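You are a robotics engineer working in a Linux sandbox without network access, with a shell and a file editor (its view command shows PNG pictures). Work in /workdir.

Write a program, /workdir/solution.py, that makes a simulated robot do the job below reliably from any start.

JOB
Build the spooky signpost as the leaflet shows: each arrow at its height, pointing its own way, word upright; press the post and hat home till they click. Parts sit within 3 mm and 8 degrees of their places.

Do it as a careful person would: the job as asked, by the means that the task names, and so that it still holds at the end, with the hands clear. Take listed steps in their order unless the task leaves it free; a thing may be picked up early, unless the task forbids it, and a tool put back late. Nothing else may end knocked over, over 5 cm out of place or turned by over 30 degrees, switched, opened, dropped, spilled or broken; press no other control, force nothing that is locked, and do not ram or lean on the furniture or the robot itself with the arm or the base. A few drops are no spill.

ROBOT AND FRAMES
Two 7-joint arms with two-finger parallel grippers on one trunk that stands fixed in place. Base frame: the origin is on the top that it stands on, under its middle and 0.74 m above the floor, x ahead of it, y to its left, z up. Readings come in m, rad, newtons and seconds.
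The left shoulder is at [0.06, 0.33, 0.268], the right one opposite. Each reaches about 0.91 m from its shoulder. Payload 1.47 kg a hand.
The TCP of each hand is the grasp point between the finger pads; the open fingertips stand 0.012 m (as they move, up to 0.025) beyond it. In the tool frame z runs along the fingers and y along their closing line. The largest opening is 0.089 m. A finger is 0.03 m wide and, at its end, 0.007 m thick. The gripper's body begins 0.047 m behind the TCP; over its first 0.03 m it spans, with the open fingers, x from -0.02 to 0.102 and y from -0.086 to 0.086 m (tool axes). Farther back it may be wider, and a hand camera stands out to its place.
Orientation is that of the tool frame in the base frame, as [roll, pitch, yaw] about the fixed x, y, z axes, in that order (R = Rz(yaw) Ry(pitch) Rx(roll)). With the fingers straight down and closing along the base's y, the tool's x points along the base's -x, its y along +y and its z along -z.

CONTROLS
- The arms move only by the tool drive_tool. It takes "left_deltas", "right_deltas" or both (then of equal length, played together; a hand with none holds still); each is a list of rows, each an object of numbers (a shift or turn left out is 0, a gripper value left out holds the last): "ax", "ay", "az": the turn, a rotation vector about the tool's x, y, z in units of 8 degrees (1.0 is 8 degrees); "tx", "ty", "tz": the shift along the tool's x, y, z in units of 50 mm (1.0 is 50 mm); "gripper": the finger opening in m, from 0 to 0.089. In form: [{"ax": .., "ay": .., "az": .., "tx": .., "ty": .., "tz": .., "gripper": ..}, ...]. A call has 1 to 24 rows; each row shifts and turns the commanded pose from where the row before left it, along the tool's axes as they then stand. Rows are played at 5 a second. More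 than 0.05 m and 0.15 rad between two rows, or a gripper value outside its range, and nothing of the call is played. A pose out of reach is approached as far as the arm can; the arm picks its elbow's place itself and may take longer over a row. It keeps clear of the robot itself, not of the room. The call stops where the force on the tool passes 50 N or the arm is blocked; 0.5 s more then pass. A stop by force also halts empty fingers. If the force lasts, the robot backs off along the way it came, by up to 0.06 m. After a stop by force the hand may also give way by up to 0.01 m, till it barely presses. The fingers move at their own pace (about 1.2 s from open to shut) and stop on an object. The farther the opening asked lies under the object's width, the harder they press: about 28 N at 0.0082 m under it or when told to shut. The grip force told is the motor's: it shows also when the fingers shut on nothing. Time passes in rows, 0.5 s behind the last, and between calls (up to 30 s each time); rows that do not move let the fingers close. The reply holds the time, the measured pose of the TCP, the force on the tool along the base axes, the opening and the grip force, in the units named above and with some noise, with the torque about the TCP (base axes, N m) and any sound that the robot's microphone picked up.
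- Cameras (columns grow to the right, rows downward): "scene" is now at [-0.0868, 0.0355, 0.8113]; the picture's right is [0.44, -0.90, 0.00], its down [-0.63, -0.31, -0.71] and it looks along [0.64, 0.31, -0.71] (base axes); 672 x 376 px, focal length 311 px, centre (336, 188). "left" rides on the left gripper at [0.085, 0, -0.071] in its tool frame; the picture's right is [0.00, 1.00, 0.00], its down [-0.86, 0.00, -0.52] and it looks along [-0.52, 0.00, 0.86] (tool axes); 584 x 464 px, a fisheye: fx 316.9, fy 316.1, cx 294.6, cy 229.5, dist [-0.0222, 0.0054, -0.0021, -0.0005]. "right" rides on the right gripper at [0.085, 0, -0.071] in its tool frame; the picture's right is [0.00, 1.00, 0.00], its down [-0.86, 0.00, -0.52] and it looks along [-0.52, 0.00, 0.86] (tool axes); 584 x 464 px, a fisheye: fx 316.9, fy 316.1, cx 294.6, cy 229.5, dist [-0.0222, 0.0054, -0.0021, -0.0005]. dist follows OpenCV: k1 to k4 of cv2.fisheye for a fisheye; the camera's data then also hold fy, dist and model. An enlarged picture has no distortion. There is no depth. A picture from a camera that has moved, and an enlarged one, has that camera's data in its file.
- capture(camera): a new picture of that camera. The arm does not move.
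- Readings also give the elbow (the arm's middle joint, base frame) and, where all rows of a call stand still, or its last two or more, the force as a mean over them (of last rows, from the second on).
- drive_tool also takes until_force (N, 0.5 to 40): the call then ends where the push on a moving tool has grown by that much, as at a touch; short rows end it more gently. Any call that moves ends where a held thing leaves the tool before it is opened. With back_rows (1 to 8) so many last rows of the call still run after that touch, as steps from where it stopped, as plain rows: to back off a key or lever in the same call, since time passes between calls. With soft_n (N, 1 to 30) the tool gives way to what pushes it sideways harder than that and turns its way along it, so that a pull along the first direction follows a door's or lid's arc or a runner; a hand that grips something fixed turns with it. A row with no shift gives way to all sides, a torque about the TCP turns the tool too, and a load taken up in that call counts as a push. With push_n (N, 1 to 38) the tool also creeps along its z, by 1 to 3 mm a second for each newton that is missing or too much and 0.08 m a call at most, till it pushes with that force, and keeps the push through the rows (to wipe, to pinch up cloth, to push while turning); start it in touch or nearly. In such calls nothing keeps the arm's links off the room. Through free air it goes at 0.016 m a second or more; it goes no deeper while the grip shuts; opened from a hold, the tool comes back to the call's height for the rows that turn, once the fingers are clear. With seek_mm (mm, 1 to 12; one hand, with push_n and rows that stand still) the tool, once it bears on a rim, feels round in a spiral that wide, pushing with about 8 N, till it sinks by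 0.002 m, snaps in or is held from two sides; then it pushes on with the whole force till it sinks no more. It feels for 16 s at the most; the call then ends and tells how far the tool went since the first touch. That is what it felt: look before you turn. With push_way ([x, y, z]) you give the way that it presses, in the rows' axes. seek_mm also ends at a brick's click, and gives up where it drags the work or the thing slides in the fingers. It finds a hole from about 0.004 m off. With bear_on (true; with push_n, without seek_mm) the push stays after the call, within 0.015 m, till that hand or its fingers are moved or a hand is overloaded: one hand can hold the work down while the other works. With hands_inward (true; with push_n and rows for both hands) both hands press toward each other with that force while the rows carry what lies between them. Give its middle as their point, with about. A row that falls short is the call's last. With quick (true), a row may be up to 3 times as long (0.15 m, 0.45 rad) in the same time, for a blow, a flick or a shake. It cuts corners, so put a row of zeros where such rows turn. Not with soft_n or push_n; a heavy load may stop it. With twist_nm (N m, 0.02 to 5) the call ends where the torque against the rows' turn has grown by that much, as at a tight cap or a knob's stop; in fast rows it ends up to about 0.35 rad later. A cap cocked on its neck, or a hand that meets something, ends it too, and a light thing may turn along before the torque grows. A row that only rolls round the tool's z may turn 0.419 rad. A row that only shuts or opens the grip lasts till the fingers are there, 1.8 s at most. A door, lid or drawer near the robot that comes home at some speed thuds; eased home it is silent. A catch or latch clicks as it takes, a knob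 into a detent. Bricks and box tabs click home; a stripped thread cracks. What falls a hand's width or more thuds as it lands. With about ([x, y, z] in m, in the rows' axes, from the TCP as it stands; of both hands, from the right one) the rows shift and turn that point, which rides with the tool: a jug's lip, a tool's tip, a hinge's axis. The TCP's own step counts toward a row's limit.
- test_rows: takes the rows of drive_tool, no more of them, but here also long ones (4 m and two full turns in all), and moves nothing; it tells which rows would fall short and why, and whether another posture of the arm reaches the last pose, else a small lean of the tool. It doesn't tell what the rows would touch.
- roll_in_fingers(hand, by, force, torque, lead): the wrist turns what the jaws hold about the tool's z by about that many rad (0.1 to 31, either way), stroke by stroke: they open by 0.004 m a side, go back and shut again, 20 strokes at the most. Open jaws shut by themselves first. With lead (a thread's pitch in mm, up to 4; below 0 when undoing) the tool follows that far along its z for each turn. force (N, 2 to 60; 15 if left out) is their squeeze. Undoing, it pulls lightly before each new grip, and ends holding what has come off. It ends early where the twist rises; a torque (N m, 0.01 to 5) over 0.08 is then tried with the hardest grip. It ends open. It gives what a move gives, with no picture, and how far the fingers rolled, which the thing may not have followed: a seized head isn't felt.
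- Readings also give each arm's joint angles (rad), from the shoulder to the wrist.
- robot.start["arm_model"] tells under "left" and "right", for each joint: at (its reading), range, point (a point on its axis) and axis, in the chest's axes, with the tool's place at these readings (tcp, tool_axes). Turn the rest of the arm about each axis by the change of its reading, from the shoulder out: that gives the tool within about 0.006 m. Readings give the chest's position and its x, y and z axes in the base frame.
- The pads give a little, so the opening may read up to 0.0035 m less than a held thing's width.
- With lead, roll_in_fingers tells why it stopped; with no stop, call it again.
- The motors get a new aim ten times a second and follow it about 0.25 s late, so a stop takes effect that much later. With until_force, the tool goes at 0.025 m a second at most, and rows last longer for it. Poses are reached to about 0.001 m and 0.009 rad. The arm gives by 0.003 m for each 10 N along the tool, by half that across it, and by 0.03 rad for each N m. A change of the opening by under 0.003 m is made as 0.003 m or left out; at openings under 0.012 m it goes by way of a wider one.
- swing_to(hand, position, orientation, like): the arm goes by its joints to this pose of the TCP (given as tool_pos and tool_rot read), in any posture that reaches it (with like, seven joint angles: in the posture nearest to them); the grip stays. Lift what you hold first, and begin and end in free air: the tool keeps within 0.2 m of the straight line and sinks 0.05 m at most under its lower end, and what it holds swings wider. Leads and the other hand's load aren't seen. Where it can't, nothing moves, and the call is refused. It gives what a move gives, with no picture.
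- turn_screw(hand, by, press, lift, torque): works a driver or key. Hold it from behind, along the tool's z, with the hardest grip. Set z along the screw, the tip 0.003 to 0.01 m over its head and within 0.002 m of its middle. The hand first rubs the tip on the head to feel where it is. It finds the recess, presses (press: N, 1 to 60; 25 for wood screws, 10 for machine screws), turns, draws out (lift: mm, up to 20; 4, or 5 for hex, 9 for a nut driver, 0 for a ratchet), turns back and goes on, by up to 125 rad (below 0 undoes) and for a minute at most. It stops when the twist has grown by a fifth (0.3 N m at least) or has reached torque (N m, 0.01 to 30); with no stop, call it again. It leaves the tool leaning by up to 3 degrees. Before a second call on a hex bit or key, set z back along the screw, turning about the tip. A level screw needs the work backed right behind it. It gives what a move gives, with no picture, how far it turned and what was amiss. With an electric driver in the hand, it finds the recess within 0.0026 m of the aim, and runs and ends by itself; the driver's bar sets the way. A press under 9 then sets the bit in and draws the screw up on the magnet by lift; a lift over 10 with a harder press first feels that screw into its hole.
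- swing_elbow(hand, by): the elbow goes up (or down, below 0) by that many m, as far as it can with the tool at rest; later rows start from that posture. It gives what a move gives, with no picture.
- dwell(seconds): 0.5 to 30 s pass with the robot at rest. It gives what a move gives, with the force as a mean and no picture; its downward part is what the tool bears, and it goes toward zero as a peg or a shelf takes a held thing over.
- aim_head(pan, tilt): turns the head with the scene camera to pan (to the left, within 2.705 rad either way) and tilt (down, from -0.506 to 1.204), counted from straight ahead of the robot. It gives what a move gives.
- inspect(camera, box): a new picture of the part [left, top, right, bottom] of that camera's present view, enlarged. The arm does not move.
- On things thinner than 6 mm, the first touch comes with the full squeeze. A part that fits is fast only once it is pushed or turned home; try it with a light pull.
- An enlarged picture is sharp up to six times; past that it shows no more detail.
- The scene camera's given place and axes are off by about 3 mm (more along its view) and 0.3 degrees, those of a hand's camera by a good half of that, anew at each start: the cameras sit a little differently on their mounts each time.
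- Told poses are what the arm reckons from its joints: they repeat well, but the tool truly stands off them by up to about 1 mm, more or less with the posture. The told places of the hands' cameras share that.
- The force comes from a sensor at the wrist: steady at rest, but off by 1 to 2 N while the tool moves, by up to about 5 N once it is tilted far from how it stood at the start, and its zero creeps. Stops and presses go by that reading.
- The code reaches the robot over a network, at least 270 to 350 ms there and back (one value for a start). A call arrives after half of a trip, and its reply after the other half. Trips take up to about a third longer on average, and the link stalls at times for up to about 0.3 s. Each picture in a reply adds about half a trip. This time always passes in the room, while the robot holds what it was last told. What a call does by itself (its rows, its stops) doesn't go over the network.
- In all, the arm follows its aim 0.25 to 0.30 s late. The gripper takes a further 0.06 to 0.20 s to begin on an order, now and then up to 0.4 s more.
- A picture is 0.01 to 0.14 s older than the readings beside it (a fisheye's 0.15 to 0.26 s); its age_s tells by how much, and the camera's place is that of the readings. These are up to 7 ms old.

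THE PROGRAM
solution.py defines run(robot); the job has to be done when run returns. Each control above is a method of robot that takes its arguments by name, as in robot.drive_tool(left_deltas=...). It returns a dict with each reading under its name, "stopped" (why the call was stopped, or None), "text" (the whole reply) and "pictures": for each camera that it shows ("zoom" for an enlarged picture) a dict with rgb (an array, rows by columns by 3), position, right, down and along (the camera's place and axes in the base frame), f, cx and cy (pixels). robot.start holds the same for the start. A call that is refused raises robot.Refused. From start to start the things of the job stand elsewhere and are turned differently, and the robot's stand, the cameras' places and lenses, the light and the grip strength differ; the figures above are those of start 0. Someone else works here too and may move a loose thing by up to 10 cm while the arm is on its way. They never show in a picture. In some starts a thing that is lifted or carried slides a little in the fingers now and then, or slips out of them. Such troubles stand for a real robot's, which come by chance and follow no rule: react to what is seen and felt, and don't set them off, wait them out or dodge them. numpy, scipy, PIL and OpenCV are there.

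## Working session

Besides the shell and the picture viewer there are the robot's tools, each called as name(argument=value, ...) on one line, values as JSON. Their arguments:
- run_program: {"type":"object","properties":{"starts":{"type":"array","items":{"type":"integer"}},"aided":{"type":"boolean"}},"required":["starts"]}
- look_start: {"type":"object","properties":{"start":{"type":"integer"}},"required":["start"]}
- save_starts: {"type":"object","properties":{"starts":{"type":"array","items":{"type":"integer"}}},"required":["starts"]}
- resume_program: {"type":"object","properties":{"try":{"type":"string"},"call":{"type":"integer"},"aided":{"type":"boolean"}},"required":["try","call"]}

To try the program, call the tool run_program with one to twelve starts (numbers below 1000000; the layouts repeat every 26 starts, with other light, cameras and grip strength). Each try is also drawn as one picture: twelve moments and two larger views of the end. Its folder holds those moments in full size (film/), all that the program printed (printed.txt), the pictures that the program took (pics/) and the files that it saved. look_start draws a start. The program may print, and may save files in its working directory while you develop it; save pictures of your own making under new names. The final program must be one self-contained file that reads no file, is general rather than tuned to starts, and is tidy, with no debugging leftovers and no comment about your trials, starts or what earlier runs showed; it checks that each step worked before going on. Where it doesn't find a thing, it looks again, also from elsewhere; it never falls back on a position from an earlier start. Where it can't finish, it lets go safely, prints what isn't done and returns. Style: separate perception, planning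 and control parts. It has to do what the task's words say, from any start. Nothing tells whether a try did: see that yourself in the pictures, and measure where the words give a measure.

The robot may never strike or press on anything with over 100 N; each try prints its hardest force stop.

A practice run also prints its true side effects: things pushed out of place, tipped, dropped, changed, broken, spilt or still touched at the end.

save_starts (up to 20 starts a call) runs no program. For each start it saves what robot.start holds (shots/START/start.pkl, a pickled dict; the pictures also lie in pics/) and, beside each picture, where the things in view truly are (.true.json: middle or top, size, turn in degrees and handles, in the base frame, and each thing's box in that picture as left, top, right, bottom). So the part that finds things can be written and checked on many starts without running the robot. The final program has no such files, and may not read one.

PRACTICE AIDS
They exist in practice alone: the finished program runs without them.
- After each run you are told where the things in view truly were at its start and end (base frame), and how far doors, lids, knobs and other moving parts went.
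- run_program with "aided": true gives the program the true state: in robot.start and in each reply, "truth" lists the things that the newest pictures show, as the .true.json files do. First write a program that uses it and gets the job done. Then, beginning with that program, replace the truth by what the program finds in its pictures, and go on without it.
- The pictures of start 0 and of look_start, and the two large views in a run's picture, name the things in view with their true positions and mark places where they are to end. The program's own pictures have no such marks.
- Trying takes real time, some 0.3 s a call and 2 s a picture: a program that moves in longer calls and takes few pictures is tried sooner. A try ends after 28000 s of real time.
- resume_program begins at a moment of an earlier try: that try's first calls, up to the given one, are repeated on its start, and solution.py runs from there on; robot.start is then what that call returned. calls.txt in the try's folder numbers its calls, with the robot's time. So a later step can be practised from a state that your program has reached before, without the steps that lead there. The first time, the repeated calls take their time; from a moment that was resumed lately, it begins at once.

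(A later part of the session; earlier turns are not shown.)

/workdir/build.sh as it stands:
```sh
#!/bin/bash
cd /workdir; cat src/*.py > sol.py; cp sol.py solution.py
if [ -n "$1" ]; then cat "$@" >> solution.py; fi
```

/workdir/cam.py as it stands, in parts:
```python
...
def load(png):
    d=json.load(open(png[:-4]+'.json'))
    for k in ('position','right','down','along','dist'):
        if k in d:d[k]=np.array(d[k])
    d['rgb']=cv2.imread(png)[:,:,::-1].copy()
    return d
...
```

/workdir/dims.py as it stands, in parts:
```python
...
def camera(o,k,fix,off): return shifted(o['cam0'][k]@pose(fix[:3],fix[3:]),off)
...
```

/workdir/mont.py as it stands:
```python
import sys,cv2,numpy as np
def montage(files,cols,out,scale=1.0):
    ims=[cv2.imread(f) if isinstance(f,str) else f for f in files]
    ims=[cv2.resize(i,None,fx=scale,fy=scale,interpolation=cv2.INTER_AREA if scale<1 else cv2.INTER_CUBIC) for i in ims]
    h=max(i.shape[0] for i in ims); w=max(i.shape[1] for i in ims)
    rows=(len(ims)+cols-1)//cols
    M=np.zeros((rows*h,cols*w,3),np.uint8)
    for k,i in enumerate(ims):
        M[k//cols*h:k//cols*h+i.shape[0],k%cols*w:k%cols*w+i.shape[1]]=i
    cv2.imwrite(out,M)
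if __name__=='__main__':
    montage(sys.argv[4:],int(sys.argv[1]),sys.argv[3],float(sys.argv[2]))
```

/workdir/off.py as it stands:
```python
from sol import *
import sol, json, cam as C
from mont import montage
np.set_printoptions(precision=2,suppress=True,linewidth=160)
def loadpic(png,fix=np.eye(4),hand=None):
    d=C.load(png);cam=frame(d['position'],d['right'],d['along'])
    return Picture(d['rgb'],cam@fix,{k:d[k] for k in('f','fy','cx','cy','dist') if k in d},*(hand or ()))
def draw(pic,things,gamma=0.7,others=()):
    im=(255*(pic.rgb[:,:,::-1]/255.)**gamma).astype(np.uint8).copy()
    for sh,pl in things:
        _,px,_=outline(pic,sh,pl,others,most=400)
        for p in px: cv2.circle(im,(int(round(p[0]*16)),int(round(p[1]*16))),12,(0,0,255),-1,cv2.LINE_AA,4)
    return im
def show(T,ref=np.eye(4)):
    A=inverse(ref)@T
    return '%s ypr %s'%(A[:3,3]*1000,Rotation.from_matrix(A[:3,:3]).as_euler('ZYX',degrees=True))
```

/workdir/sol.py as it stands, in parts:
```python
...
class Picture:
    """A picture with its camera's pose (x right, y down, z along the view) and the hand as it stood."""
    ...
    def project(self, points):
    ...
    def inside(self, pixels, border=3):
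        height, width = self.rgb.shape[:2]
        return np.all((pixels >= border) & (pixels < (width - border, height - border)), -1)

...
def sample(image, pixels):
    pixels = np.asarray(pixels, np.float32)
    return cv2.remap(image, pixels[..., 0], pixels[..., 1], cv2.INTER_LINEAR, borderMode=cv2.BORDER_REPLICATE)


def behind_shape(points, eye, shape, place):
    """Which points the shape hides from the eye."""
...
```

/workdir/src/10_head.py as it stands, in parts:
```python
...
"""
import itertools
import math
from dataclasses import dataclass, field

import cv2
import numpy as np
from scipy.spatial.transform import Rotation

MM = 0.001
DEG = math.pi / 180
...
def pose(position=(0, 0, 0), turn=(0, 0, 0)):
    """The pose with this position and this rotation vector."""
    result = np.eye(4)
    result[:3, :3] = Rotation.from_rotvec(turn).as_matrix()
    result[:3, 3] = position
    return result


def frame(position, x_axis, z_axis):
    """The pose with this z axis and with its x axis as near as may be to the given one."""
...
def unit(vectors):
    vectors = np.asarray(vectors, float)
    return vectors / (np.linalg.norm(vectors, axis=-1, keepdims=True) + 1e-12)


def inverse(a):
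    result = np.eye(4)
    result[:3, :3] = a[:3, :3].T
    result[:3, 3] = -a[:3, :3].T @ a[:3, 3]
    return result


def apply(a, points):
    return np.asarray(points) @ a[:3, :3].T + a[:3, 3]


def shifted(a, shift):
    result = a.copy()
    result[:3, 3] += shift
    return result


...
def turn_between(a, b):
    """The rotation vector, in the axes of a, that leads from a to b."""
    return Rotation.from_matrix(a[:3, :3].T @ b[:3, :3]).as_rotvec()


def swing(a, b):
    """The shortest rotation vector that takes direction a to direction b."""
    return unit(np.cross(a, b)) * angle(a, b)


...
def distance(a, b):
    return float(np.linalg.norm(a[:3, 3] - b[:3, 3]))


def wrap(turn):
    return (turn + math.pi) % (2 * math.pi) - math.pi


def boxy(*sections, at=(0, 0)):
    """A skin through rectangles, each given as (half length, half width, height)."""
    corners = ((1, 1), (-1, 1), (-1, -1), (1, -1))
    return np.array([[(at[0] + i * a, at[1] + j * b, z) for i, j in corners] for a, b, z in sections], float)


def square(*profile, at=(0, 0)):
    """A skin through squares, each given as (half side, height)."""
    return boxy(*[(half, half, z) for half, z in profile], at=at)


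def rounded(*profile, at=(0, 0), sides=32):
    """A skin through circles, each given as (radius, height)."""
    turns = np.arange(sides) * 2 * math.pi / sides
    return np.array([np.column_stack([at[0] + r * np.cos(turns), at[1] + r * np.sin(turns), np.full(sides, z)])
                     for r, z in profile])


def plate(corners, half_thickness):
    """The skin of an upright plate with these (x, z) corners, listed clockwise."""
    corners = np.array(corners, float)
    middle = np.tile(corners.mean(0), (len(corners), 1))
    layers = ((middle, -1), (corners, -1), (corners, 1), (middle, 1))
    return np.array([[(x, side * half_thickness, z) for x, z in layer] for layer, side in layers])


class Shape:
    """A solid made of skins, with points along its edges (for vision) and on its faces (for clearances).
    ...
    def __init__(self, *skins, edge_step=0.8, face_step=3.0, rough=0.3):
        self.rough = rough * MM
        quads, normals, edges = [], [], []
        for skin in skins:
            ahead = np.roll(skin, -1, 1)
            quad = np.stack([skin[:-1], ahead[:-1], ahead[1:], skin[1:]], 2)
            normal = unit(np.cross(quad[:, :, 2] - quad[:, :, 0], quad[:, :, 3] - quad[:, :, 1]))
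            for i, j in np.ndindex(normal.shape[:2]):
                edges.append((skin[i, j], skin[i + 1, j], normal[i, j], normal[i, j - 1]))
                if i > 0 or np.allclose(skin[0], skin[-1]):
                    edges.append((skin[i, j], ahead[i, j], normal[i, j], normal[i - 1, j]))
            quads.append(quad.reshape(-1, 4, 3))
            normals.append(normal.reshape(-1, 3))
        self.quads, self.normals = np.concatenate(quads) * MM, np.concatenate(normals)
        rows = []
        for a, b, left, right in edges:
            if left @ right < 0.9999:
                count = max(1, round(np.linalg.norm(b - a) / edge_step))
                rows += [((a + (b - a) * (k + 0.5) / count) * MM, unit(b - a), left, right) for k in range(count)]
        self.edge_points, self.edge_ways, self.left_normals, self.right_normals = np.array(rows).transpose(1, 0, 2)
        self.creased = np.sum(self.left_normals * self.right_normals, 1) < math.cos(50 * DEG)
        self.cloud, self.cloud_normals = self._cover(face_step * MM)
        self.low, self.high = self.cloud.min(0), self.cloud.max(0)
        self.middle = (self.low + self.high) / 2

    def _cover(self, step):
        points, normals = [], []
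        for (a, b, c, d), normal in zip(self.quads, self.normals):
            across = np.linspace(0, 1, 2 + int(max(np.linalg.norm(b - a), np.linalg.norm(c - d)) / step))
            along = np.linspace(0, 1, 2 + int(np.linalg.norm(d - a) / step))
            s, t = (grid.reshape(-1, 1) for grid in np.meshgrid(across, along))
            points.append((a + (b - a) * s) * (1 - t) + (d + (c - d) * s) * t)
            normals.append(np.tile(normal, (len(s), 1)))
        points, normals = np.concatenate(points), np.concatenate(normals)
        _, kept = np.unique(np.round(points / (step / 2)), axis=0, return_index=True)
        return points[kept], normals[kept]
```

View /workdir/v/a.png

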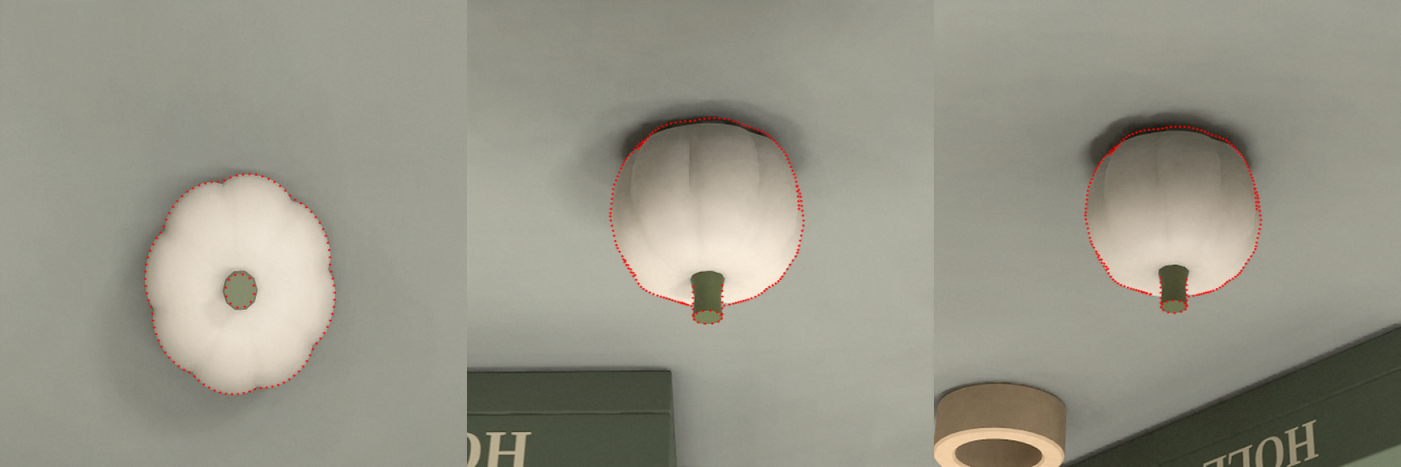

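```bash
cd /workdir
python3 - <<'E'
s=open('src/10_head.py').read()
s=s.replace('''import itertools
import math
from dataclasses import dataclass, field
''','''import itertools
import math
from dataclasses import dataclass
''').replace('''from scipy.spatial.transform''','''from scipy.spatial import cKDTree
from scipy.spatial.transform''')
old=s[s.index("        quads, normals, edges = [], [], []"):s.index("        self.edge_points, self.edge_ways")]
new='''        quads, normals, rows = [], [], []
        for skin in skins:
            ahead = np.roll(skin, -1, 1)
            quad = np.stack([skin[:-1], ahead[:-1], ahead[1:], skin[1:]], 2)
            normal = unit(np.cross(quad[:, :, 2] - quad[:, :, 0], quad[:, :, 3] - quad[:, :, 1]))
            quads.append(quad.reshape(-1, 4, 3))
            normals.append(normal.reshape(-1, 3))
            joined = [(other.min((0, 1)) - 0.1, other.max((0, 1)) + 0.1) for other in skins if other is not skin]
            rows += [row for row in self._edges(skin, normal, edge_step)
                     if not any(np.all((low < row[0] / MM) & (row[0] / MM < high)) for low, high in joined)]
        self.quads, self.normals = np.concatenate(quads) * MM, np.concatenate(normals)
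'''
s=s.replace(old,new)
s=s.replace('''    def _cover(self, step):''','''    @staticmethod
    def _edges(skin, normal, step):
        """Rows of (point, direction, the normals of the two faces) along a skin's edges."""
        for i, j in np.ndindex(normal.shape[:2]):
            edges = [(skin[i + 1, j], normal[i, j - 1])]
            if i > 0 or np.allclose(skin[0], skin[-1]):
                edges.append((skin[i, (j + 1) % skin.shape[1]], normal[i - 1, j]))
            for end, beside in edges:
                if normal[i, j] @ beside < 0.9999:
                    way = end - skin[i, j]
                    count = max(1, round(np.linalg.norm(way) / step))
                    for k in range(count):
                        yield (skin[i, j] + way * (k + 0.5) / count) * MM, unit(way), normal[i, j], beside

    def _cover(self, step):''')
s=s.replace('''def rounded(*profile, at=(0, 0), sides=32):
    """A skin through circles, each given as (radius, height)."""
    turns = np.arange(sides) * 2 * math.pi / sides
    return np.array([np.column_stack([at[0] + r * np.cos(turns), at[1] + r * np.sin(turns), np.full(sides, z)])
                     for r, z in profile])
''','''def rounded(*profile, at=(0, 0), sides=32, grooves=0.0):
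    """A skin through circles, each given as (radius, height), with eight grooves so deep a share of the radius."""
    turns = np.arange(sides) * 2 * math.pi / sides
    circle = np.column_stack([np.cos(turns), np.sin(turns)]) * (1 - grooves * (1 - np.abs(np.sin(4 * turns))))[:, None]
    return np.array([np.column_stack([at + radius * circle, np.full(sides, z)]) for radius, z in profile])
''')
s=s.replace('''def wrap(turn):''','''def dot(a, b):
    return np.sum(a * b, -1)


def wrap(turn):''')
open('src/10_head.py','w').write(s)
E
cat > src/20_kit.py <<'E'


# ========================================================================================= the kit

MAT_TOP = 6 * MM
MAT_LOW, MAT_HIGH = np.array([-230, -200]) * MM, np.array([230, 320]) * MM
HOLDER = pose(np.array([-120, 75, 6]) * MM)
LEAFLET = np.concatenate([boxy((0, 0, 7), (210, 1.5, 7), at=(0, 124)), boxy((210, 1.5, 271), (0, 0, 271), at=(0, 263))])

BOARD = Shape(boxy((0, 0, 0), (230, 260, 0), (230, 260, 6), (0, 0, 6), at=(0, 60)), LEAFLET,
              square((12.5, 6), (12.5, 22), (6.4, 22), (6.4, 6), at=(-120, 75)), edge_step=4, face_step=6, rough=2)
BASE = Shape(boxy((0, 0, 0), (66, 49, 0), (66, 49, 21.8), (6.3, 6.3, 21.8), (6.3, 6.3, 8), (0, 0, 8)),
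             rounded((3, 21.8), (3, 28.1), (2, 28.8), (0, 28.8), at=(38, -24), sides=16), face_step=5)
POST = Shape(square((0, 0), (6, 0), (6, 50), (11, 50), (11, 57.7), (6, 57.7), (6, 173), (3.5, 178), (0, 178)))
ARROW = Shape(square((6.4, 0), (11.85, 0), (11.85, 20), (6.4, 20), (6.4, 0)),
              plate([(11.85, 0), (11.85, 20), (67.8, 20), (79.7, 10.2), (79.7, 9.8), (67.8, 0)], 2.4))
RING = Shape(rounded((9.55, 0), (12.9, 0), (13.5, 0.45), (13.5, 9.55), (12.9, 10), (9.55, 10), (8.95, 9.55),
                     (8.95, 0.45), (9.55, 0)))
HAT = Shape(rounded((0, 12), (8.75, 12), (8.75, 0), (23, 0), (23, 1.35), (12.95, 1.35), (12.95, 12.8), (1, 52), (0, 52)),
            rough=0.4)
PUMPKIN = Shape(rounded((0, 8), (3.4, 8), (3.4, 0), (10.2, 0), (12.4, 2.5), (13.65, 6), (13.9, 10), (12.95, 14),
                        (10.7, 17.5), (6.1, 20.1), (2.6, 19.7), (2, 22.5), (2.1, 24.7), (0, 24.7),
                        sides=48, grooves=0.055), rough=0.6)


@dataclass(eq=False)
class Kind:
    """How a part is handled.

    spins       the turns that leave it the same
    pinches     where it can be gripped: (middle in mm, closing axis, width in mm, cost)
    rests       the turns in which it can lie on a level top, upright first
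    """
    shape: Shape
    spins: list
    pinches: list
    rests: list


def spins(count):
    return [pose(turn=Z * 2 * math.pi * k / count) for k in range(count)]


def tipped(*degrees, axis=Y):
    return [pose(turn=axis * amount * DEG) for amount in degrees]


POSTS = Kind(POST, spins(4), [((0, 0, z), Y, 12, cost) for z, cost in ((160, 0), (125, 1), (85, 2))],
             tipped(0, 92.3, 84.3))
ARROWS = Kind(ARROW, spins(1),
              [((0, 0, 10), Y, 23.7, 0), ((45, 0, 10), Y, 4.8, 1.5), ((58, 0, 10), Y, 4.8, 2),
               ((0, 0, 10), Z, 20, 1), ((45, 0, 10), Z, 20, 1.5)],
              tipped(0, -90) + [pose(turn=Y * 7.9 * DEG) @ side for side in tipped(90, -90, axis=X)] + tipped(180))
RINGS = Kind(RING, spins(24), [((0, 0, 5), Y, 27, 0)], tipped(0, 90))
HATS = Kind(HAT, spins(24), [((0, 0, 7.5), Y, 25.9, 0)], tipped(0, 113))
PUMPKINS = Kind(PUMPKIN, spins(8), [((0, 0, 9), Y, 26.7, 0)], tipped(0, 85, 150))


@dataclass(eq=False)
class Part:
    """A part of the kit.

    seat        where it is to end, in the frame of the base
    entry       how far above its seat it first meets what it goes on or into
    pose        where it was last seen
    """
    name: str
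    kind: Kind
    colour: str
    seat: np.ndarray
    entry: float
    clicks: bool = False
    pose: np.ndarray = None
    done: bool = False

    @property
    def shape(self):
        return self.kind.shape


POST_FOOT, POST_TOP = 8 * MM, 186 * MM


def leaflet_steps():
    """The parts in the leaflet's order. The base's x runs to the right of its name, its y away from it."""
    def on_post(name, kind, colour, height, pointing=0, clicks=False):
        return Part(name, kind, colour, pose(Z * height * MM, Z * pointing * DEG), POST_TOP - height * MM, clicks)

    return [Part('post', POSTS, 'brown', pose(Z * POST_FOOT), 14 * MM, clicks=True),
            Part('pumpkin', PUMPKINS, 'white', pose(np.array([38, -24, 22]) * MM), 7 * MM),
            on_post('green arrow', ARROWS, 'green', 66, pointing=180),
            on_post('first ring', RINGS, 'tan', 86),
            on_post('purple arrow', ARROWS, 'purple', 96, pointing=-90),
            on_post('second ring', RINGS, 'tan', 116),
            on_post('orange arrow', ARROWS, 'orange', 126, pointing=0),
            on_post('third ring', RINGS, 'tan', 146),
            on_post('yellow arrow', ARROWS, 'yellow', 156, pointing=90),
            on_post('hat', HATS, 'black', 176, clicks=True)]


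class Scene:
    """What is known of the things on the table."""

    def __init__(self):
        self.board = self.base = None
        self.parts = leaflet_steps()
        self.post = self.parts[0]

    def things(self, without=None):
        """(shape, pose) of everything whose place is known."""
        known = [(BOARD, self.board), (BASE, self.base)] + [(p.shape, p.pose) for p in self.parts if p is not without]
        return [(shape, place) for shape, place in known if place is not None]

    def goal(self, part):
        """Where the part is to end; the post's own place counts for what goes onto it."""
        if part.seat[:2, 3].any() or part is self.post:
            return self.base @ part.seat
        return frame(self.post.pose[:3, 3], self.base[:3, 0], self.post.pose[:3, 2]) @ shifted(part.seat, -Z * POST_FOOT)

    def ground(self, points, border=0.0):
        """The height of the mat or the table under these points."""
        if self.board is None:
            return np.full(np.shape(points)[:-1], MAT_TOP)
        local = apply(inverse(self.board), points)[..., :2]
        return MAT_TOP * np.all((local > MAT_LOW - border) & (local < MAT_HIGH + border), -1)

    def resting(self, shape, turn, spot):
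        """The pose of a shape that lies turned like this, with its middle over a spot."""
        place = shifted(turn, np.r_[spot[:2], 0] - apply(turn, shape.middle))
        points = apply(place, shape.cloud)
        return shifted(place, Z * np.max(self.ground(points) - points[:, 2]))


def fingertip(opening):
    """How far the fingertips stand beyond the TCP."""
    return -30.3 * MM + math.sqrt((55 * MM) ** 2 - (opening / 2 - 8.5 * MM) ** 2)


WIDE_OPEN = 0.089
BOXES_IN_VIEW = 9


def hand_boxes(opening):
    """The hand as boxes (low corner, high corner) in the tool frame; the camera sees the first BOXES_IN_VIEW."""
    y, tip = opening / 2 / MM, fingertip(opening) / MM
    finger = [((-16, y, tip - 40), (16, y + 7.5, tip)),
              ((-9, y + 7, tip - 45), (9, y + 14, tip - 9)),
              ((-14, y + 2, -52), (14, y + 18, tip - 40)),
              ((-9, y + 14, -82), (9, 56 + 0.72 * y, tip - 46))]
    mirrored = [((x0, -y1, z0), (x1, -y0, z1)) for (x0, y0, z0), (x1, y1, z1) in finger]
    body = [((-25, -53, -85), (30, 53, -48)), ((-33, -52, -148), (37, 52, -85)), ((-56, -17, -123), (-30, 17, -84)),
            ((72, -15, -106), (109, 15, -66)), ((36, -6, -130), (80, 6, -90)), ((-39, -39, -180), (39, 54, -148))]
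    return np.array(finger + mirrored + body) * MM
E
cat > src/50_space.py <<'E'


# ======================================================================================== planning

class Trouble(Exception):
    """A step did not work out."""


SHOULDER = np.array([0.06, 0.33, 0.268])
UPPER_ARM, FOREARM, WRIST_OFFSET, WRIST_TO_TCP, ARM_RADIUS = 0.2977, 0.3512, 0.076, 0.247, 0.055


def posture(tools):
    """Elbow, wrist, the last joint's angle and the wrist's bend for tool poses, with the elbow up."""
    along, position = tools[..., :3, 2], tools[..., :3, 3]
    knuckle = position - WRIST_TO_TCP * along
    elbow = SHOULDER + UPPER_ARM * Z
    for _ in range(4):
        inward = unit(elbow - knuckle - dot(elbow - knuckle, along)[..., None] * along)
        wrist = knuckle + WRIST_OFFSET * inward
        span = np.linalg.norm(wrist - SHOULDER, axis=-1, keepdims=True)
        outward = (wrist - SHOULDER) / span
        ahead = np.minimum((UPPER_ARM ** 2 - FOREARM ** 2 + span ** 2) / (2 * span), UPPER_ARM)
        elbow = (SHOULDER + ahead * outward
                 + np.sqrt(np.maximum(UPPER_ARM ** 2 - ahead ** 2, 0)) * unit(Z - outward[..., 2:] * outward))
    roll = np.arctan2(-dot(inward, tools[..., :3, 1]), -dot(inward, tools[..., :3, 0]))
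    return elbow, wrist, roll, np.arccos(np.clip(dot(unit(wrist - elbow), along), -1, 1))


def strain(tools):
    """A cost that grows near the arm's limits and is infinite beyond them."""
    _, wrist, roll, bend = posture(tools)
    span = np.linalg.norm(wrist - SHOULDER, axis=-1)
    spares = np.stack([(UPPER_ARM + FOREARM - 0.008 - span) / 0.03, (span - 0.2) / 0.05,
                       (165 * DEG - np.abs(roll)) / (25 * DEG), (140 * DEG - bend) / (20 * DEG),
                       (bend - 12 * DEG) / (15 * DEG)])
    return np.where(spares.min(0) < 0, np.inf, 2 * np.sum(np.maximum(1 - spares, 0) ** 2, 0))


def downward(position, heading, lean=(0, 0, 0)):
    """The tool pose that points down with its x axis along a heading, then turned by a rotation vector."""
    return pose(position, lean) @ frame((0, 0, 0), (math.cos(heading), math.sin(heading), 0), -Z)


def heading_and_lean(tool):
    lean = swing(-Z, tool[:3, 2])
    x_axis = pose(turn=-lean)[:3, :3] @ tool[:3, 0]
    return math.atan2(x_axis[1], x_axis[0]), lean


def bearing(point):
    return math.atan2(point[1] - SHOULDER[1], point[0] - SHOULDER[0])


def sweep(start, end, step=0.03):
    """Poses along a straight line, turning the way that keeps the last joint within its range."""
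    (first, first_lean), (last, last_lean) = heading_and_lean(start), heading_and_lean(end)
    expected = posture(end)[2] - posture(start)[2] + bearing(end[:3, 3]) - bearing(start[:3, 3])
    turn = expected + wrap(last - first - expected)
    count = math.ceil(max(distance(start, end) / step, (abs(turn) + np.linalg.norm(last_lean - first_lean)) / 0.14, 1))
    return [downward(start[:3, 3] * (1 - s) + end[:3, 3] * s, first + turn * s, first_lean * (1 - s) + last_lean * s)
            for s in np.arange(1, count + 1) / count]


def backed(tool, length):
    return tool @ pose(-Z * length)


def box_corners(boxes):
    return np.concatenate([boxes[:, picks, (0, 1, 2)] for picks in itertools.product((0, 1), repeat=3)])


def hand_gap(tool, opening, points):
    """How far the hand stays from these points."""
    local = apply(inverse(tool), points)
    local = local[np.all((local > (-0.08, -0.115, -0.2)) & (local < (0.135, 0.115, 0.05)), 1)]
    if len(local) == 0:
        return 0.025
    boxes = hand_boxes(opening)
    outside = np.maximum(boxes[:, None, 0] - local, local - boxes[:, None, 1]).clip(0)
    return min(0.025, math.sqrt(dot(outside, outside).min()))


class Space:
    """The room that the hand, what it holds and the arm have among the things, with one part left out."""

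    def __init__(self, scene, without=None):
        self.scene = scene
        clouds = [np.array([[0, 0, -1.0]])]
        for shape, place in scene.things(without):
            cloud = shape.cloud[shape.cloud[:, 2] > MAT_TOP + MM] if shape is BOARD else shape.cloud
            clouds.append(apply(place, cloud))
        self.points = np.concatenate(clouds)
        self.tree = cKDTree(self.points)

    def above_ground(self, tools, opening):
        corners = box_corners(hand_boxes(opening))
        corners = np.swapaxes(tools[..., :3, :3] @ corners.T, -1, -2) + tools[..., None, :3, 3]
        return np.min(corners[..., 2] - self.scene.ground(corners, border=4 * MM), -1)

    def arm_gap(self, tool):
        elbow, wrist, _, _ = posture(tool)
        joints = [apply(tool, -Z * 0.2), apply(tool, -Z * WRIST_TO_TCP), wrist, elbow, SHOULDER]
        points = np.concatenate([np.linspace(a, b, 8) for a, b in zip(joints, joints[1:])])
        return min(self.tree.query(points, distance_upper_bound=0.1)[0].min(), points[:, 2].min()) - ARM_RADIUS

    def part_gap(self, points):
        return min(self.tree.query(points, distance_upper_bound=0.025)[0].min(), points[:, 2].min() - MAT_TOP)

    def gap(self, tool, opening):
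        """The least distance of hand and arm from the things; the ground is not counted."""
        return min(hand_gap(tool, opening, self.points), self.arm_gap(tool))

    def free_gap(self, tool, opening, load=None):
        """The same in free air, with the ground and with a load, given as points in the tool frame."""
        gap = min(self.gap(tool, opening), self.above_ground(tool, opening))
        return gap if load is None else min(gap, self.part_gap(apply(tool, load)))

    def route(self, start, end, opening, load=None):
        """Poses that lead from start to end through free air, as low as there is room."""
        wanted = min(0.02, *(self.free_gap(tool, opening, load) - MM for tool in (start, end)))
        lowest = min(start[2, 3], end[2, 3])
        best, best_gap = None, -np.inf
        for height in [None, *np.arange(lowest + 0.02, max(lowest, 0.42) + 0.03, 0.04)]:
            stops = [start, end] if height is None else [start, raised(start, height), raised(end, height), end]
            path = [tool for a, b in zip(stops, stops[1:]) for tool in sweep(a, b, 0.015)]
            gap = np.inf
            for tool in path:
                near_end = min(distance(tool, start), distance(tool, end))
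                gap = min(gap, self.free_gap(tool, opening, load) - min(0.02, wanted + near_end / 8))
                if gap <= best_gap:
                    break
            if gap > best_gap:
                best, best_gap = stops, gap
            if gap >= 0:
                break
        if best_gap < -0.012:
            raise Trouble('there is no clear way')
        return [tool for a, b in zip(best, best[1:]) for tool in sweep(a, b)]

    def viewpoint(self, point, slant, range_, near, opening=WIDE_OPEN, subject=None, used=(), heading=None):
        """A tool pose whose camera sees a point from this range and this angle off the vertical.

        It is near the given pose or heading, unlike the used ones, and hides few of the subject's points.
        """
        things, best, least = self.scene.things(), None, np.inf
        for turn, off_axis, farther in itertools.product(np.arange(24) * 15 * DEG, (30 * DEG, 12 * DEG), (1, 1.35)):
            tool = downward((0, 0, 0), turn) @ pose(turn=Y * (off_axis - slant))
            sight = np.array([-math.sin(off_axis), 0, math.cos(off_axis)])
            tool = shifted(tool, point - apply(tool, CAMERA_AT + sight * range_ * farther))
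            cost = strain(tool) + 3 * (farther - 1) + abs(off_axis - slant)
            cost += (0.3 * abs(posture(tool)[2] - posture(near)[2]) if heading is None else 3 * abs(wrap(turn - heading)))
            cost += sum(4 * max(0, 1 - abs(wrap(turn - heading_and_lean(other)[0]))) for other in used)
            if cost >= least or self.free_gap(tool, opening) < 0.018:
                continue
            if subject is not None:
                cost += 5 * np.mean(np.any([behind_shape(subject, apply(tool, CAMERA_AT), *thing) for thing in things], 0))
            if cost < least:
                best, least = tool, cost
        if best is None:
            raise Trouble('there is no room to look')
        return best


CAMERA_AT = np.array([0.085, 0, -0.071])


def raised(tool, height):
    """The pose lifted to a height, and drawn toward the shoulder if the arm would not reach it there."""
    tool = shifted(tool, Z * max(0, height - tool[2, 3]))
    while np.linalg.norm(posture(tool)[1] - SHOULDER) > UPPER_ARM + FOREARM - 0.01:
        tool = shifted(tool, 0.005 * unit(SHOULDER - posture(tool)[1]) * (1, 1, 0.2))
    return tool
E
cat > src/70_control.py <<'E'


# ========================================================================================= control

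class Slipped(Trouble):
    """The held part has left the fingers."""


def tool_pose(reading, side):
    return pose(reading[side + '_tool_pos'], Rotation.from_euler('xyz', reading[side + '_tool_rot']).as_rotvec())


def camera_pose(shot):
    return frame(shot['position'], shot['right'], shot['along'])


def rows_along(start, path):
    """The rows of drive_tool that lead through these poses."""
    rows = []
    for a, b in zip([start, *path], path):
        values = np.r_[apply(inverse(a), b[:3, 3]) / 0.05, turn_between(a, b) / (8 * DEG)]
        rows.append(dict(zip(('tx', 'ty', 'tz', 'ax', 'ay', 'az'), values.tolist())))
    return rows


class Hand:
    """One arm with its gripper and its camera."""

    def __init__(self, robot, side):
        self.robot, self.side = robot, side
        self.take(robot.start)
        shot = robot.start['pictures'][side]
        self.told_mount = inverse(self.tool) @ camera_pose(shot)
        self.mount_error = np.eye(4)
        self.size = np.array(shot['rgb'].shape[1::-1])
        self.lens = self.picture(shot).lens

    def take(self, reading):
        self.reading = reading
        self.tool = tool_pose(reading, self.side)
        self.opening = float(np.clip(reading[self.side + '_grip_width'], 0, WIDE_OPEN))

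    def drive(self, rows, **options):
        """Plays rows and tells whether they ran to their end."""
        for first in range(0, len(rows), 24):
            self.take(self.robot.drive_tool(**{self.side + '_deltas': rows[first:first + 24]}, **options))
            stopped = self.reading['stopped']
            if stopped and 'left the tool' in stopped:
                raise Slipped('it slipped out of the fingers')
            if stopped:
                return False
        return True

    def follow(self, path):
        """Moves through free air and comes to rest."""
        if not self.drive(rows_along(self.tool, path) + [{}]):
            raise Trouble(f"the hand was stopped ({self.reading['stopped']})")
        if distance(self.tool, path[-1]) > 8 * MM:
            raise Trouble('the hand did not get there')

    def settle(self, goal, within=0.4 * MM):
        """Takes out what is left between the tool and a pose nearby."""
        for _ in range(4):
            if distance(self.tool, goal) < within and np.linalg.norm(turn_between(self.tool, goal)) < 0.5 * DEG:
                return
            self.follow(sweep(self.tool, goal, 0.01))

    def feel(self, shift, step, force=5.0):
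        """Shifts the tool in steps till it meets something; tells whether it went all the way."""
        return self.drive(rows_along(self.tool, sweep(self.tool, shifted(self.tool, shift), step)), until_force=force)

    def set_opening(self, opening):
        self.drive([{'gripper': float(np.clip(opening, 0, WIDE_OPEN))}])

    def heard_click(self):
        return any(word in str(self.reading.get('heard')) for word in ('snap', 'click'))

    def picture(self, shot):
        told = camera_pose(shot)
        self.tool = told @ inverse(self.told_mount)
        lens = {key: shot[key] for key in ('f', 'fy', 'cx', 'cy', 'dist') if key in shot}
        return Picture(np.asarray(shot['rgb']), told @ self.mount_error, lens, self.tool, self.opening)

    def capture(self):
        return self.picture(self.robot.capture(camera=self.side)['pictures'][self.side])

    def zoom(self, points, border=0.0):
        """An enlarged picture of these points, with a border in metres."""
        view = Picture(None, self.tool @ self.told_mount @ self.mount_error, self.lens)
        pixels = view.project(points)
        low, high = pixels.min(0), pixels.max(0)
        half = (high - low).max() / 2 + border * self.lens['f'] / np.linalg.norm(np.mean(points, 0) - view.eye)
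        half = np.clip(half, 49, 170)
        middle = np.clip((low + high) / 2, half, self.size - half)
        box = [int(value) for value in (*(middle - half), *(middle + half))]
        return self.picture(self.robot.inspect(camera=self.side, box=box)['pictures']['zoom'])
E
cat > src/40_survey.py <<'E'


def from_above(pictures, place, low, high, sharpness=1500):
    """Pictures from one viewpoint merged into one that looks straight down on a rectangle in a pose's frame.

    Later pictures cover earlier ones. Sharpness is in pixels to the metre.
    """
    last = pictures[-1]
    eye = apply(inverse(place), last.eye)
    lens = {'f': sharpness * eye[2], 'cx': (eye[0] - low[0]) * sharpness, 'cy': (high[1] - eye[1]) * sharpness}
    xs, ys = np.meshgrid(np.arange(low[0], high[0], 1 / sharpness), np.arange(high[1], low[1], -1 / sharpness))
    points = apply(place, np.stack([xs, ys, np.zeros_like(xs)], -1))
    rgb = np.zeros((*xs.shape, 3), np.uint8)
    for picture in pictures:
        pixels = picture.project(points)
        shown = picture.inside(pixels, 2)
        rgb[shown] = sample(picture.rgb, pixels)[shown]
    return Picture(rgb, frame(last.eye, place[:3, 0], -Z), lens, last.tool, last.opening)
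E
cat > dev_collect.py <<'E'


def run(robot):
    import pickle
    np.set_printoptions(precision=3,suppress=True,linewidth=160)
    truth={}
    def note(r):
        for t in r.get('truth',[]): truth[(t['name'],tuple(np.round(t['centre'],2)))]=t
    note(robot.start)
    right=Hand(robot,'right');left=Hand(robot,'left')
    up=shifted(right.tool,Z*max(0,.33-right.tool[2,3]))
    right.follow(sweep(right.tool,up)+[shifted(up,(np.array([.36,-.36,.33])-up[:3,3])*s) for s in np.linspace(0,1,14)[1:]])
    left.take(right.reading)
    scene=Scene();out={}
    def go(t):
        left.follow(Space(scene).route(left.tool,t,WIDE_OPEN));left.drive([{}]*2)
        e,w,r,b=posture(left.tool)
        print(left.reading['time'],'err',distance(left.tool,t).__round__(4),'q',left.reading['left_joint angles'],'elbow',left.reading['left_elbow'],'pred',e,round(float(r),2),round(float(b),2))
    t=downward((0,0,0),0)@pose(turn=Y*25*DEG)
    t=shifted(t,np.array([.47,.35,.47])-apply(t,CAMERA_AT))
    go(t);out['first']=left.capture()
    b=[t for t in truth.values() if t['name']=='signpost base'][0]
    scene.board=pose((*b['centre'][:2],0),Z*b['yaw']*DEG);scene.base=shifted(scene.board,Z*MAT_TOP);scene.post.pose=scene.board@HOLDER
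    t=Space(scene).viewpoint(apply(scene.board,(0,-.07,0)),8*DEG,.42,left.tool,heading=(b['yaw']-90)*DEG)
    go(t);pics=[left.capture()]
    for u in (-.2,0,.2):
        for v in (.03,-.17):
            pics.append(left.zoom(apply(scene.board,np.array([(u+i*.11,v+j*.11,0) for i in(-1,1) for j in(-1,1)]))))
    out['tiles']=pics
    out['cal']=[]
    for h in (-110,-20,70,140):
        t=Space(scene).viewpoint(apply(scene.base,(0,0,.022)),22*DEG,.2,left.tool,heading=h*DEG)
        go(t);out['cal'].append(left.zoom(apply(scene.base,BASE.cloud),.008))
    out['fingers']=left.zoom(apply(left.tool,np.array([(0,0,0.)])),.06)
    r=robot.capture(camera='left');note(r)
    def flat(p): return [flat(q) for q in p] if isinstance(p,list) else (p.rgb,p.camera,p.lens,p.tool,p.opening)
    pickle.dump(dict({k:flat(v) for k,v in out.items()},truth=list(truth.values()),mount=left.told_mount),open('data.pkl','wb'))
E
./build.sh dev_collect.py; time python3 -c "
from off import *
import pickle
for n in (0,3,21):
  s=pickle.load(open(f'shots/{n}/start.pkl','rb'));print(posture(tool_pose(s,'left')),s['left_joint angles'])
print([len(x.cloud) for x in (BOARD,BASE,POST,ARROW,RING,HAT,PUMPKIN)],[len(x.edge_points) for x in (BOARD,BASE,POST,ARROW,RING,HAT,PUMPKIN)])
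"
```

```text
(array([-0.  ,  0.31,  0.56]), array([0.33, 0.41, 0.6 ]), np.float64(2.8463936219119645), np.float64(1.6796643281235546)) [-1.025, -0.49, 0.555, 2.075, 0.251, 1.494, 2.595]
(array([-0.03,  0.28,  0.55]), array([0.27, 0.46, 0.61]), np.float64(2.580591761041462), np.float64(1.7351056017221391)) [-0.949, -0.55, 0.276, 2.149, 0.143, 1.527, 2.424]
(array([0.04, 0.32, 0.56]), array([0.37, 0.45, 0.6 ]), np.float64(2.7751167652160755), np.float64(1.6704292197642214)) [-0.922, -0.283, 0.469, 1.941, 0.126, 1.456, 2.66]
[36633, 2901, 1534, 1357, 460, 1326, 770] [1780, 1644, 1396, 938, 1472, 3360, 3336]
real	0m0.567s
user	0m0.623s
sys	0m0.076s
```

run_program(starts=[26,27,28,29], aided=true)

```text
start 26: the program ran to its end; ended at 40 s after 28 calls; force stops 0; side effects: none; picture: runs/012_start26/film.png
truly, at the start (base frame, m): signpost base middle [0.545, 0.42, 0.021], turned 50.0 degrees; ghost pumpkin middle [0.59, 0.287, 0.019], turned 106.0 degrees; arrow sign middle [0.409, 0.293, 0.016], turned 49.0 degrees; spacer ring middle [0.59, 0.179, 0.011], turned -32.0 degrees; arrow sign middle [0.698, 0.487, 0.016], turned 50.0 degrees; spacer ring middle [0.486, 0.164, 0.009], turned -60.0 degrees; arrow sign middle [0.508, 0.242, 0.016], turned 106.0 degrees; spacer ring middle [0.618, 0.384, 0.011], turned 126.0 degrees; arrow sign middle [0.683, 0.587, 0.016], turned 155.0 degrees; square post middle [0.41, 0.376, 0.095], turned 50.0 degrees; witch hat middle [0.709, 0.321, 0.032], turned -93.0 degrees; spooky signpost leaflet middle [0.377, 0.561, 0.139], turned 50.0 degrees; spooky signpost kit board middle [0.499, 0.459, 0.011], turned 50.0 degrees
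truly, at the end (base frame, m): signpost base middle [0.545, 0.42, 0.021], turned 50.0 degrees; ghost pumpkin middle [0.59, 0.287, 0.019], turned 106.0 degrees; arrow sign middle [0.409, 0.293, 0.016], turned 49.0 degrees; spacer ring middle [0.59, 0.179, 0.011], turned -32.0 degrees; arrow sign middle [0.698, 0.487, 0.016], turned 50.0 degrees; spacer ring middle [0.486, 0.164, 0.009], turned -60.0 degrees; arrow sign middle [0.508, 0.242, 0.016], turned 106.0 degrees; spacer ring middle [0.618, 0.384, 0.011], turned 126.0 degrees; arrow sign middle [0.683, 0.587, 0.016], turned 155.0 degrees; square post middle [0.41, 0.376, 0.095], turned 50.0 degrees; witch hat middle [0.709, 0.321, 0.032], turned -93.0 degrees; spooky signpost kit board middle [0.499, 0.459, 0.011], turned 50.0 degrees; spooky signpost leaflet middle [0.377, 0.561, 0.139], turned 50.0 degrees; folded orange t-shirt middle [0.823, 0.688, 0.01], turned 44.0 degrees; folded orange t-shirt middle [0.832, 0.684, 0.031], turned 46.0 degrees
12.1 err 0.0009 q [0.113, -0.744, -0.131, 2.412, -0.099, 1.033, 0.031] elbow [-0.0979, 0.355, 0.519] pred [-0.097  0.318  0.521] -0.08 1.25
16.6 err 0.0027 q [0.232, 0.133, -0.403, 1.585, 0.108, 1.396, -0.97] elbow [0.149, 0.33, 0.5521] pred [0.147 0.342 0.552] -0.92 1.61
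23.7 err 0.0031 q [0.077, 0.241, -0.325, 2.032, 0.237, 0.962, -2.215] elbow [0.1789, 0.3381, 0.5408] pred [0.174 0.358 0.542] -2.12 1.17
29.0 err 0.0009 q [0.237, 0.143, -0.45, 2.217, 0.208, 0.686, -0.625] elbow [0.1509, 0.331, 0.5509] pred [0.147 0.349 0.552] -0.53 0.9
34.3 err 0.0021 q [0.545, 0.206, -0.702, 2.162, 0.002, 0.764, 1.168] elbow [0.1631, 0.308, 0.547] pred [0.158 0.343 0.549] 1.27 1.0
38.8 err 0.0021 q [0.649, 0.356, -0.852, 2.009, 0.18, 0.983, 2.07] elbow [0.191, 0.28, 0.531] pred [0.18  0.346 0.54 ] 2.27 1.2

start 27: the program ran to its end; ended at 42 s after 28 calls; force stops 0; side effects: none; picture: runs/012_start27/film.png
truly, at the start (base frame, m): signpost base middle [0.502, 0.346, 0.021], turned 44.0 degrees; ghost pumpkin middle [0.434, 0.412, 0.019], turned 42.0 degrees; arrow sign middle [0.361, 0.248, 0.016], turned -29.0 degrees; spacer ring middle [0.326, 0.19, 0.009], turned 171.0 degrees; arrow sign middle [0.761, 0.361, 0.016], turned -18.0 degrees; spacer ring middle [0.445, 0.044, 0.005], turned -141.0 degrees; arrow sign middle [0.445, 0.18, 0.016], turned 44.0 degrees; spacer ring middle [0.694, 0.251, 0.01], turned 70.0 degrees; arrow sign middle [0.604, 0.473, 0.016], turned -80.0 degrees; square post middle [0.363, 0.317, 0.095], turned 44.0 degrees; witch hat middle [0.481, 0.137, 0.032], turned 110.0 degrees; spooky signpost leaflet middle [0.35, 0.504, 0.139], turned 44.0 degrees; spooky signpost kit board middle [0.46, 0.389, 0.011], turned 44.0 degrees
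truly, at the end (base frame, m): signpost base middle [0.502, 0.346, 0.021], turned 44.0 degrees; ghost pumpkin middle [0.434, 0.412, 0.019], turned 42.0 degrees; arrow sign middle [0.361, 0.248, 0.016], turned -29.0 degrees; spacer ring middle [0.326, 0.19, 0.009], turned 171.0 degrees; arrow sign middle [0.761, 0.361, 0.016], turned -18.0 degrees; spacer ring middle [0.445, 0.044, 0.005], turned -141.0 degrees; arrow sign middle [0.445, 0.18, 0.016], turned 44.0 degrees; spacer ring middle [0.694, 0.251, 0.01], turned 70.0 degrees; arrow sign middle [0.604, 0.473, 0.016], turned -80.0 degrees; square post middle [0.363, 0.317, 0.095], turned 44.0 degrees; witch hat middle [0.481, 0.137, 0.032], turned 110.0 degrees; spooky signpost kit board middle [0.46, 0.389, 0.011], turned 44.0 degrees; spooky signpost leaflet middle [0.35, 0.504, 0.139], turned 44.0 degrees; folded orange t-shirt middle [0.762, 0.613, 0.031], turned 46.0 degrees; folded orange t-shirt middle [0.752, 0.618, 0.01], turned 44.0 degrees
12.3 err 0.0004 q [-0.155, -0.738, 0.058, 2.41, 0.099, 1.037, -0.136] elbow [-0.0958, 0.3021, 0.5201] pred [-0.098  0.318  0.52 ] -0.08 1.26
16.9 err 0.0026 q [-0.002, -0.058, 0.012, 1.801, 0.054, 1.34, -0.785] elbow [0.0959, 0.3291, 0.564] pred [0.096 0.33  0.564] -0.78 1.56
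24.5 err 0.0013 q [-0.038, 0.077, -0.054, 2.243, 0.178, 0.881, -2.039] elbow [0.1338, 0.336, 0.556] pred [0.134 0.337 0.556] -2.0 1.1
29.9 err 0.0014 q [0.002, -0.024, -0.051, 2.41, 0.068, 0.627, -0.363] elbow [0.1048, 0.333, 0.5621] pred [0.105 0.332 0.562] -0.35 0.85
35.4 err 0.0025 q [0.024, 0.026, -0.017, 2.325, -0.194, 0.761, 1.457] elbow [0.1199, 0.3288, 0.5601] pred [0.119 0.329 0.56 ] 1.42 0.98
40.0 err 0.0013 q [0.049, 0.105, -0.049, 2.196, -0.115, 0.944, 2.431] elbow [0.1431, 0.3281, 0.5542] pred [0.143 0.329 0.554] 2.41 1.17

start 28: the program ran to its end; ended at 42 s after 28 calls; force stops 0; side effects: none; picture: runs/012_start28/film.png
truly, at the start (base frame, m): signpost base middle [0.565, 0.41, 0.021], turned 50.0 degrees; ghost pumpkin middle [0.618, 0.56, 0.019], turned -44.0 degrees; arrow sign middle [0.43, 0.212, 0.014], turned -23.0 degrees; spacer ring middle [0.52, 0.166, 0.011], turned 174.0 degrees; arrow sign middle [0.732, 0.426, 0.016], turned 15.0 degrees; spacer ring middle [0.596, 0.513, 0.011], turned -159.0 degrees; arrow sign middle [0.488, 0.295, 0.016], turned 140.0 degrees; spacer ring middle [0.401, 0.336, 0.011], turned -162.0 degrees; arrow sign middle [0.683, 0.546, 0.016], turned 23.0 degrees; square post middle [0.43, 0.367, 0.095], turned 50.0 degrees; witch hat middle [0.795, 0.376, 0.032], turned -30.0 degrees; spooky signpost leaflet middle [0.398, 0.552, 0.139], turned 50.0 degrees; spooky signpost kit board middle [0.519, 0.449, 0.011], turned 50.0 degrees
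truly, at the end (base frame, m): signpost base middle [0.565, 0.41, 0.021], turned 50.0 degrees; ghost pumpkin middle [0.618, 0.56, 0.019], turned -44.0 degrees; arrow sign middle [0.43, 0.212, 0.014], turned -23.0 degrees; spacer ring middle [0.52, 0.166, 0.011], turned 174.0 degrees; arrow sign middle [0.732, 0.426, 0.016], turned 15.0 degrees; spacer ring middle [0.596, 0.513, 0.011], turned -159.0 degrees; arrow sign middle [0.488, 0.295, 0.016], turned 140.0 degrees; spacer ring middle [0.401, 0.336, 0.011], turned -162.0 degrees; arrow sign middle [0.683, 0.546, 0.016], turned 23.0 degrees; square post middle [0.43, 0.367, 0.095], turned 50.0 degrees; witch hat middle [0.795, 0.376, 0.032], turned -30.0 degrees; spooky signpost kit board middle [0.519, 0.449, 0.011], turned 50.0 degrees; spooky signpost leaflet middle [0.398, 0.552, 0.139], turned 50.0 degrees; folded orange t-shirt middle [0.822, 0.688, 0.01], turned 44.0 degrees; folded orange t-shirt middle [0.832, 0.684, 0.031], turned 46.0 degrees
12.2 err 0.0006 q [-0.103, -0.733, 0.021, 2.409, 0.059, 1.035, -0.103] elbow [-0.0959, 0.3129, 0.5209] pred [-0.097  0.318  0.521] -0.08 1.26
16.9 err 0.0023 q [-0.017, 0.194, -0.108, 1.497, 0.077, 1.407, -0.916] elbow [0.167, 0.3381, 0.5459] pred [0.167 0.342 0.546] -0.89 1.63
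24.5 err 0.0023 q [-0.171, 0.281, -0.033, 1.965, 0.162, 0.962, -2.136] elbow [0.19, 0.3541, 0.535] pred [0.189 0.357 0.535] -2.1 1.18
30.1 err 0.002 q [0.017, 0.182, -0.195, 2.154, 0.143, 0.691, -0.541] elbow [0.1641, 0.3381, 0.547] pred [0.162 0.348 0.547] -0.48 0.91
35.6 err 0.0024 q [0.26, 0.23, -0.387, 2.089, -0.054, 0.784, 1.23] elbow [0.1749, 0.3202, 0.542] pred [0.173 0.342 0.543] 1.28 1.01
40.3 err 0.0025 q [0.387, 0.354, -0.545, 1.923, 0.077, 1.002, 2.173] elbow [0.2028, 0.301, 0.527] pred [0.198 0.345 0.531] 2.3 1.23

start 29: the program ran to its end; ended at 43 s after 28 calls; force stops 0; side effects: none; picture: runs/012_start29/film.png
truly, at the start (base frame, m): signpost base middle [0.533, 0.433, 0.021], turned 44.0 degrees; ghost pumpkin middle [0.792, 0.421, 0.019], turned 117.0 degrees; arrow sign middle [0.384, 0.288, 0.016], turned -145.0 degrees; spacer ring middle [0.492, 0.325, 0.011], turned 144.0 degrees; arrow sign middle [0.692, 0.483, 0.016], turned 44.0 degrees; spacer ring middle [0.646, 0.388, 0.011], turned -118.0 degrees; arrow sign middle [0.506, 0.143, 0.017], turned 47.0 degrees; spacer ring middle [0.571, 0.314, 0.011], turned 2.0 degrees; arrow sign middle [0.644, 0.533, 0.016], turned 44.0 degrees; square post middle [0.395, 0.404, 0.095], turned 44.0 degrees; witch hat middle [0.768, 0.48, 0.032], turned 126.0 degrees; spooky signpost leaflet middle [0.381, 0.59, 0.139], turned 44.0 degrees; spooky signpost kit board middle [0.492, 0.476, 0.011], turned 44.0 degrees
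truly, at the end (base frame, m): signpost base middle [0.533, 0.433, 0.021], turned 44.0 degrees; ghost pumpkin middle [0.792, 0.421, 0.019], turned 117.0 degrees; arrow sign middle [0.384, 0.288, 0.016], turned -145.0 degrees; spacer ring middle [0.492, 0.325, 0.011], turned 144.0 degrees; arrow sign middle [0.692, 0.483, 0.016], turned 44.0 degrees; spacer ring middle [0.646, 0.388, 0.011], turned -118.0 degrees; arrow sign middle [0.506, 0.143, 0.017], turned 47.0 degrees; spacer ring middle [0.571, 0.314, 0.011], turned 2.0 degrees; arrow sign middle [0.644, 0.533, 0.016], turned 44.0 degrees; square post middle [0.395, 0.404, 0.095], turned 44.0 degrees; witch hat middle [0.768, 0.48, 0.032], turned 126.0 degrees; spooky signpost kit board middle [0.492, 0.476, 0.011], turned 44.0 degrees; spooky signpost leaflet middle [0.381, 0.59, 0.139], turned 44.0 degrees; folded orange t-shirt middle [0.822, 0.688, 0.01], turned 44.0 degrees; folded orange t-shirt middle [0.832, 0.684, 0.031], turned 46.0 degrees
12.3 err 0.0006 q [-0.014, -0.737, -0.04, 2.409, -0.01, 1.038, -0.045] elbow [-0.0979, 0.3301, 0.5201] pred [-0.097  0.319  0.521] -0.08 1.26
17.2 err 0.0014 q [0.098, 0.077, -0.271, 1.648, 0.084, 1.374, -0.969] elbow [0.1339, 0.3372, 0.556] pred [0.133 0.342 0.556] -0.94 1.59
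25.1 err 0.0008 q [-0.033, 0.218, -0.236, 2.054, 0.201, 0.956, -2.22] elbow [0.1732, 0.346, 0.543] pred [0.169 0.359 0.543] -2.15 1.17
30.7 err 0.0016 q [0.105, 0.105, -0.34, 2.255, 0.168, 0.67, -0.621] elbow [0.1407, 0.3389, 0.554] pred [0.139 0.349 0.554] -0.56 0.89
36.3 err 0.001 q [0.272, 0.148, -0.454, 2.197, -0.082, 0.749, 1.192] elbow [0.1532, 0.328, 0.5511] pred [0.15  0.345 0.551] 1.22 0.98
41.0 err 0.0013 q [0.389, 0.267, -0.59, 2.039, 0.031, 0.962, 2.15] elbow [0.182, 0.312, 0.539] pred [0.175 0.349 0.542] 2.25 1.19
```

```bash
cd /workdir && cat >> off.py <<'E'
import pickle,glob
def data(n):
    d=pickle.load(open(sorted(glob.glob(f'runs/*_start{n}/data.pkl'))[-1],'rb'))
    for k in('first','fingers'): d[k]=Picture(*d[k])
    for k in('tiles','cal'): d[k]=[Picture(*p) for p in d[k]]
    b=[t for t in d['truth'] if t['name']=='signpost base'][0];d['board']=pose((*b['centre'][:2],0),Z*b['yaw']*DEG)
    return d
def bgr(p): return np.ascontiguousarray((p.rgb if hasattr(p,'rgb') else p)[:,:,::-1])
E
python3 - <<'E'
from off import *
d=data(27)
m=from_above(d['tiles'],d['board'],(-.33,-.3),(.33,.14))
a=[bgr(d['first']),bgr(d['tiles'][0])]+[bgr(p) for p in d['cal'][:3]]+[bgr(d['fingers'])]
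montage(a,3,'v/a.png',.6)
montage([bgr(m),bgr(from_above(data(28)['tiles'],data(28)['board'],(-.33,-.3),(.33,.14)))],2,'v/b.png',.9)
E
sed -i "s/^        print(left.reading\['time'\].*$//" dev_collect.py; ./build.sh dev_collect.py
```

```text
(no output)
```

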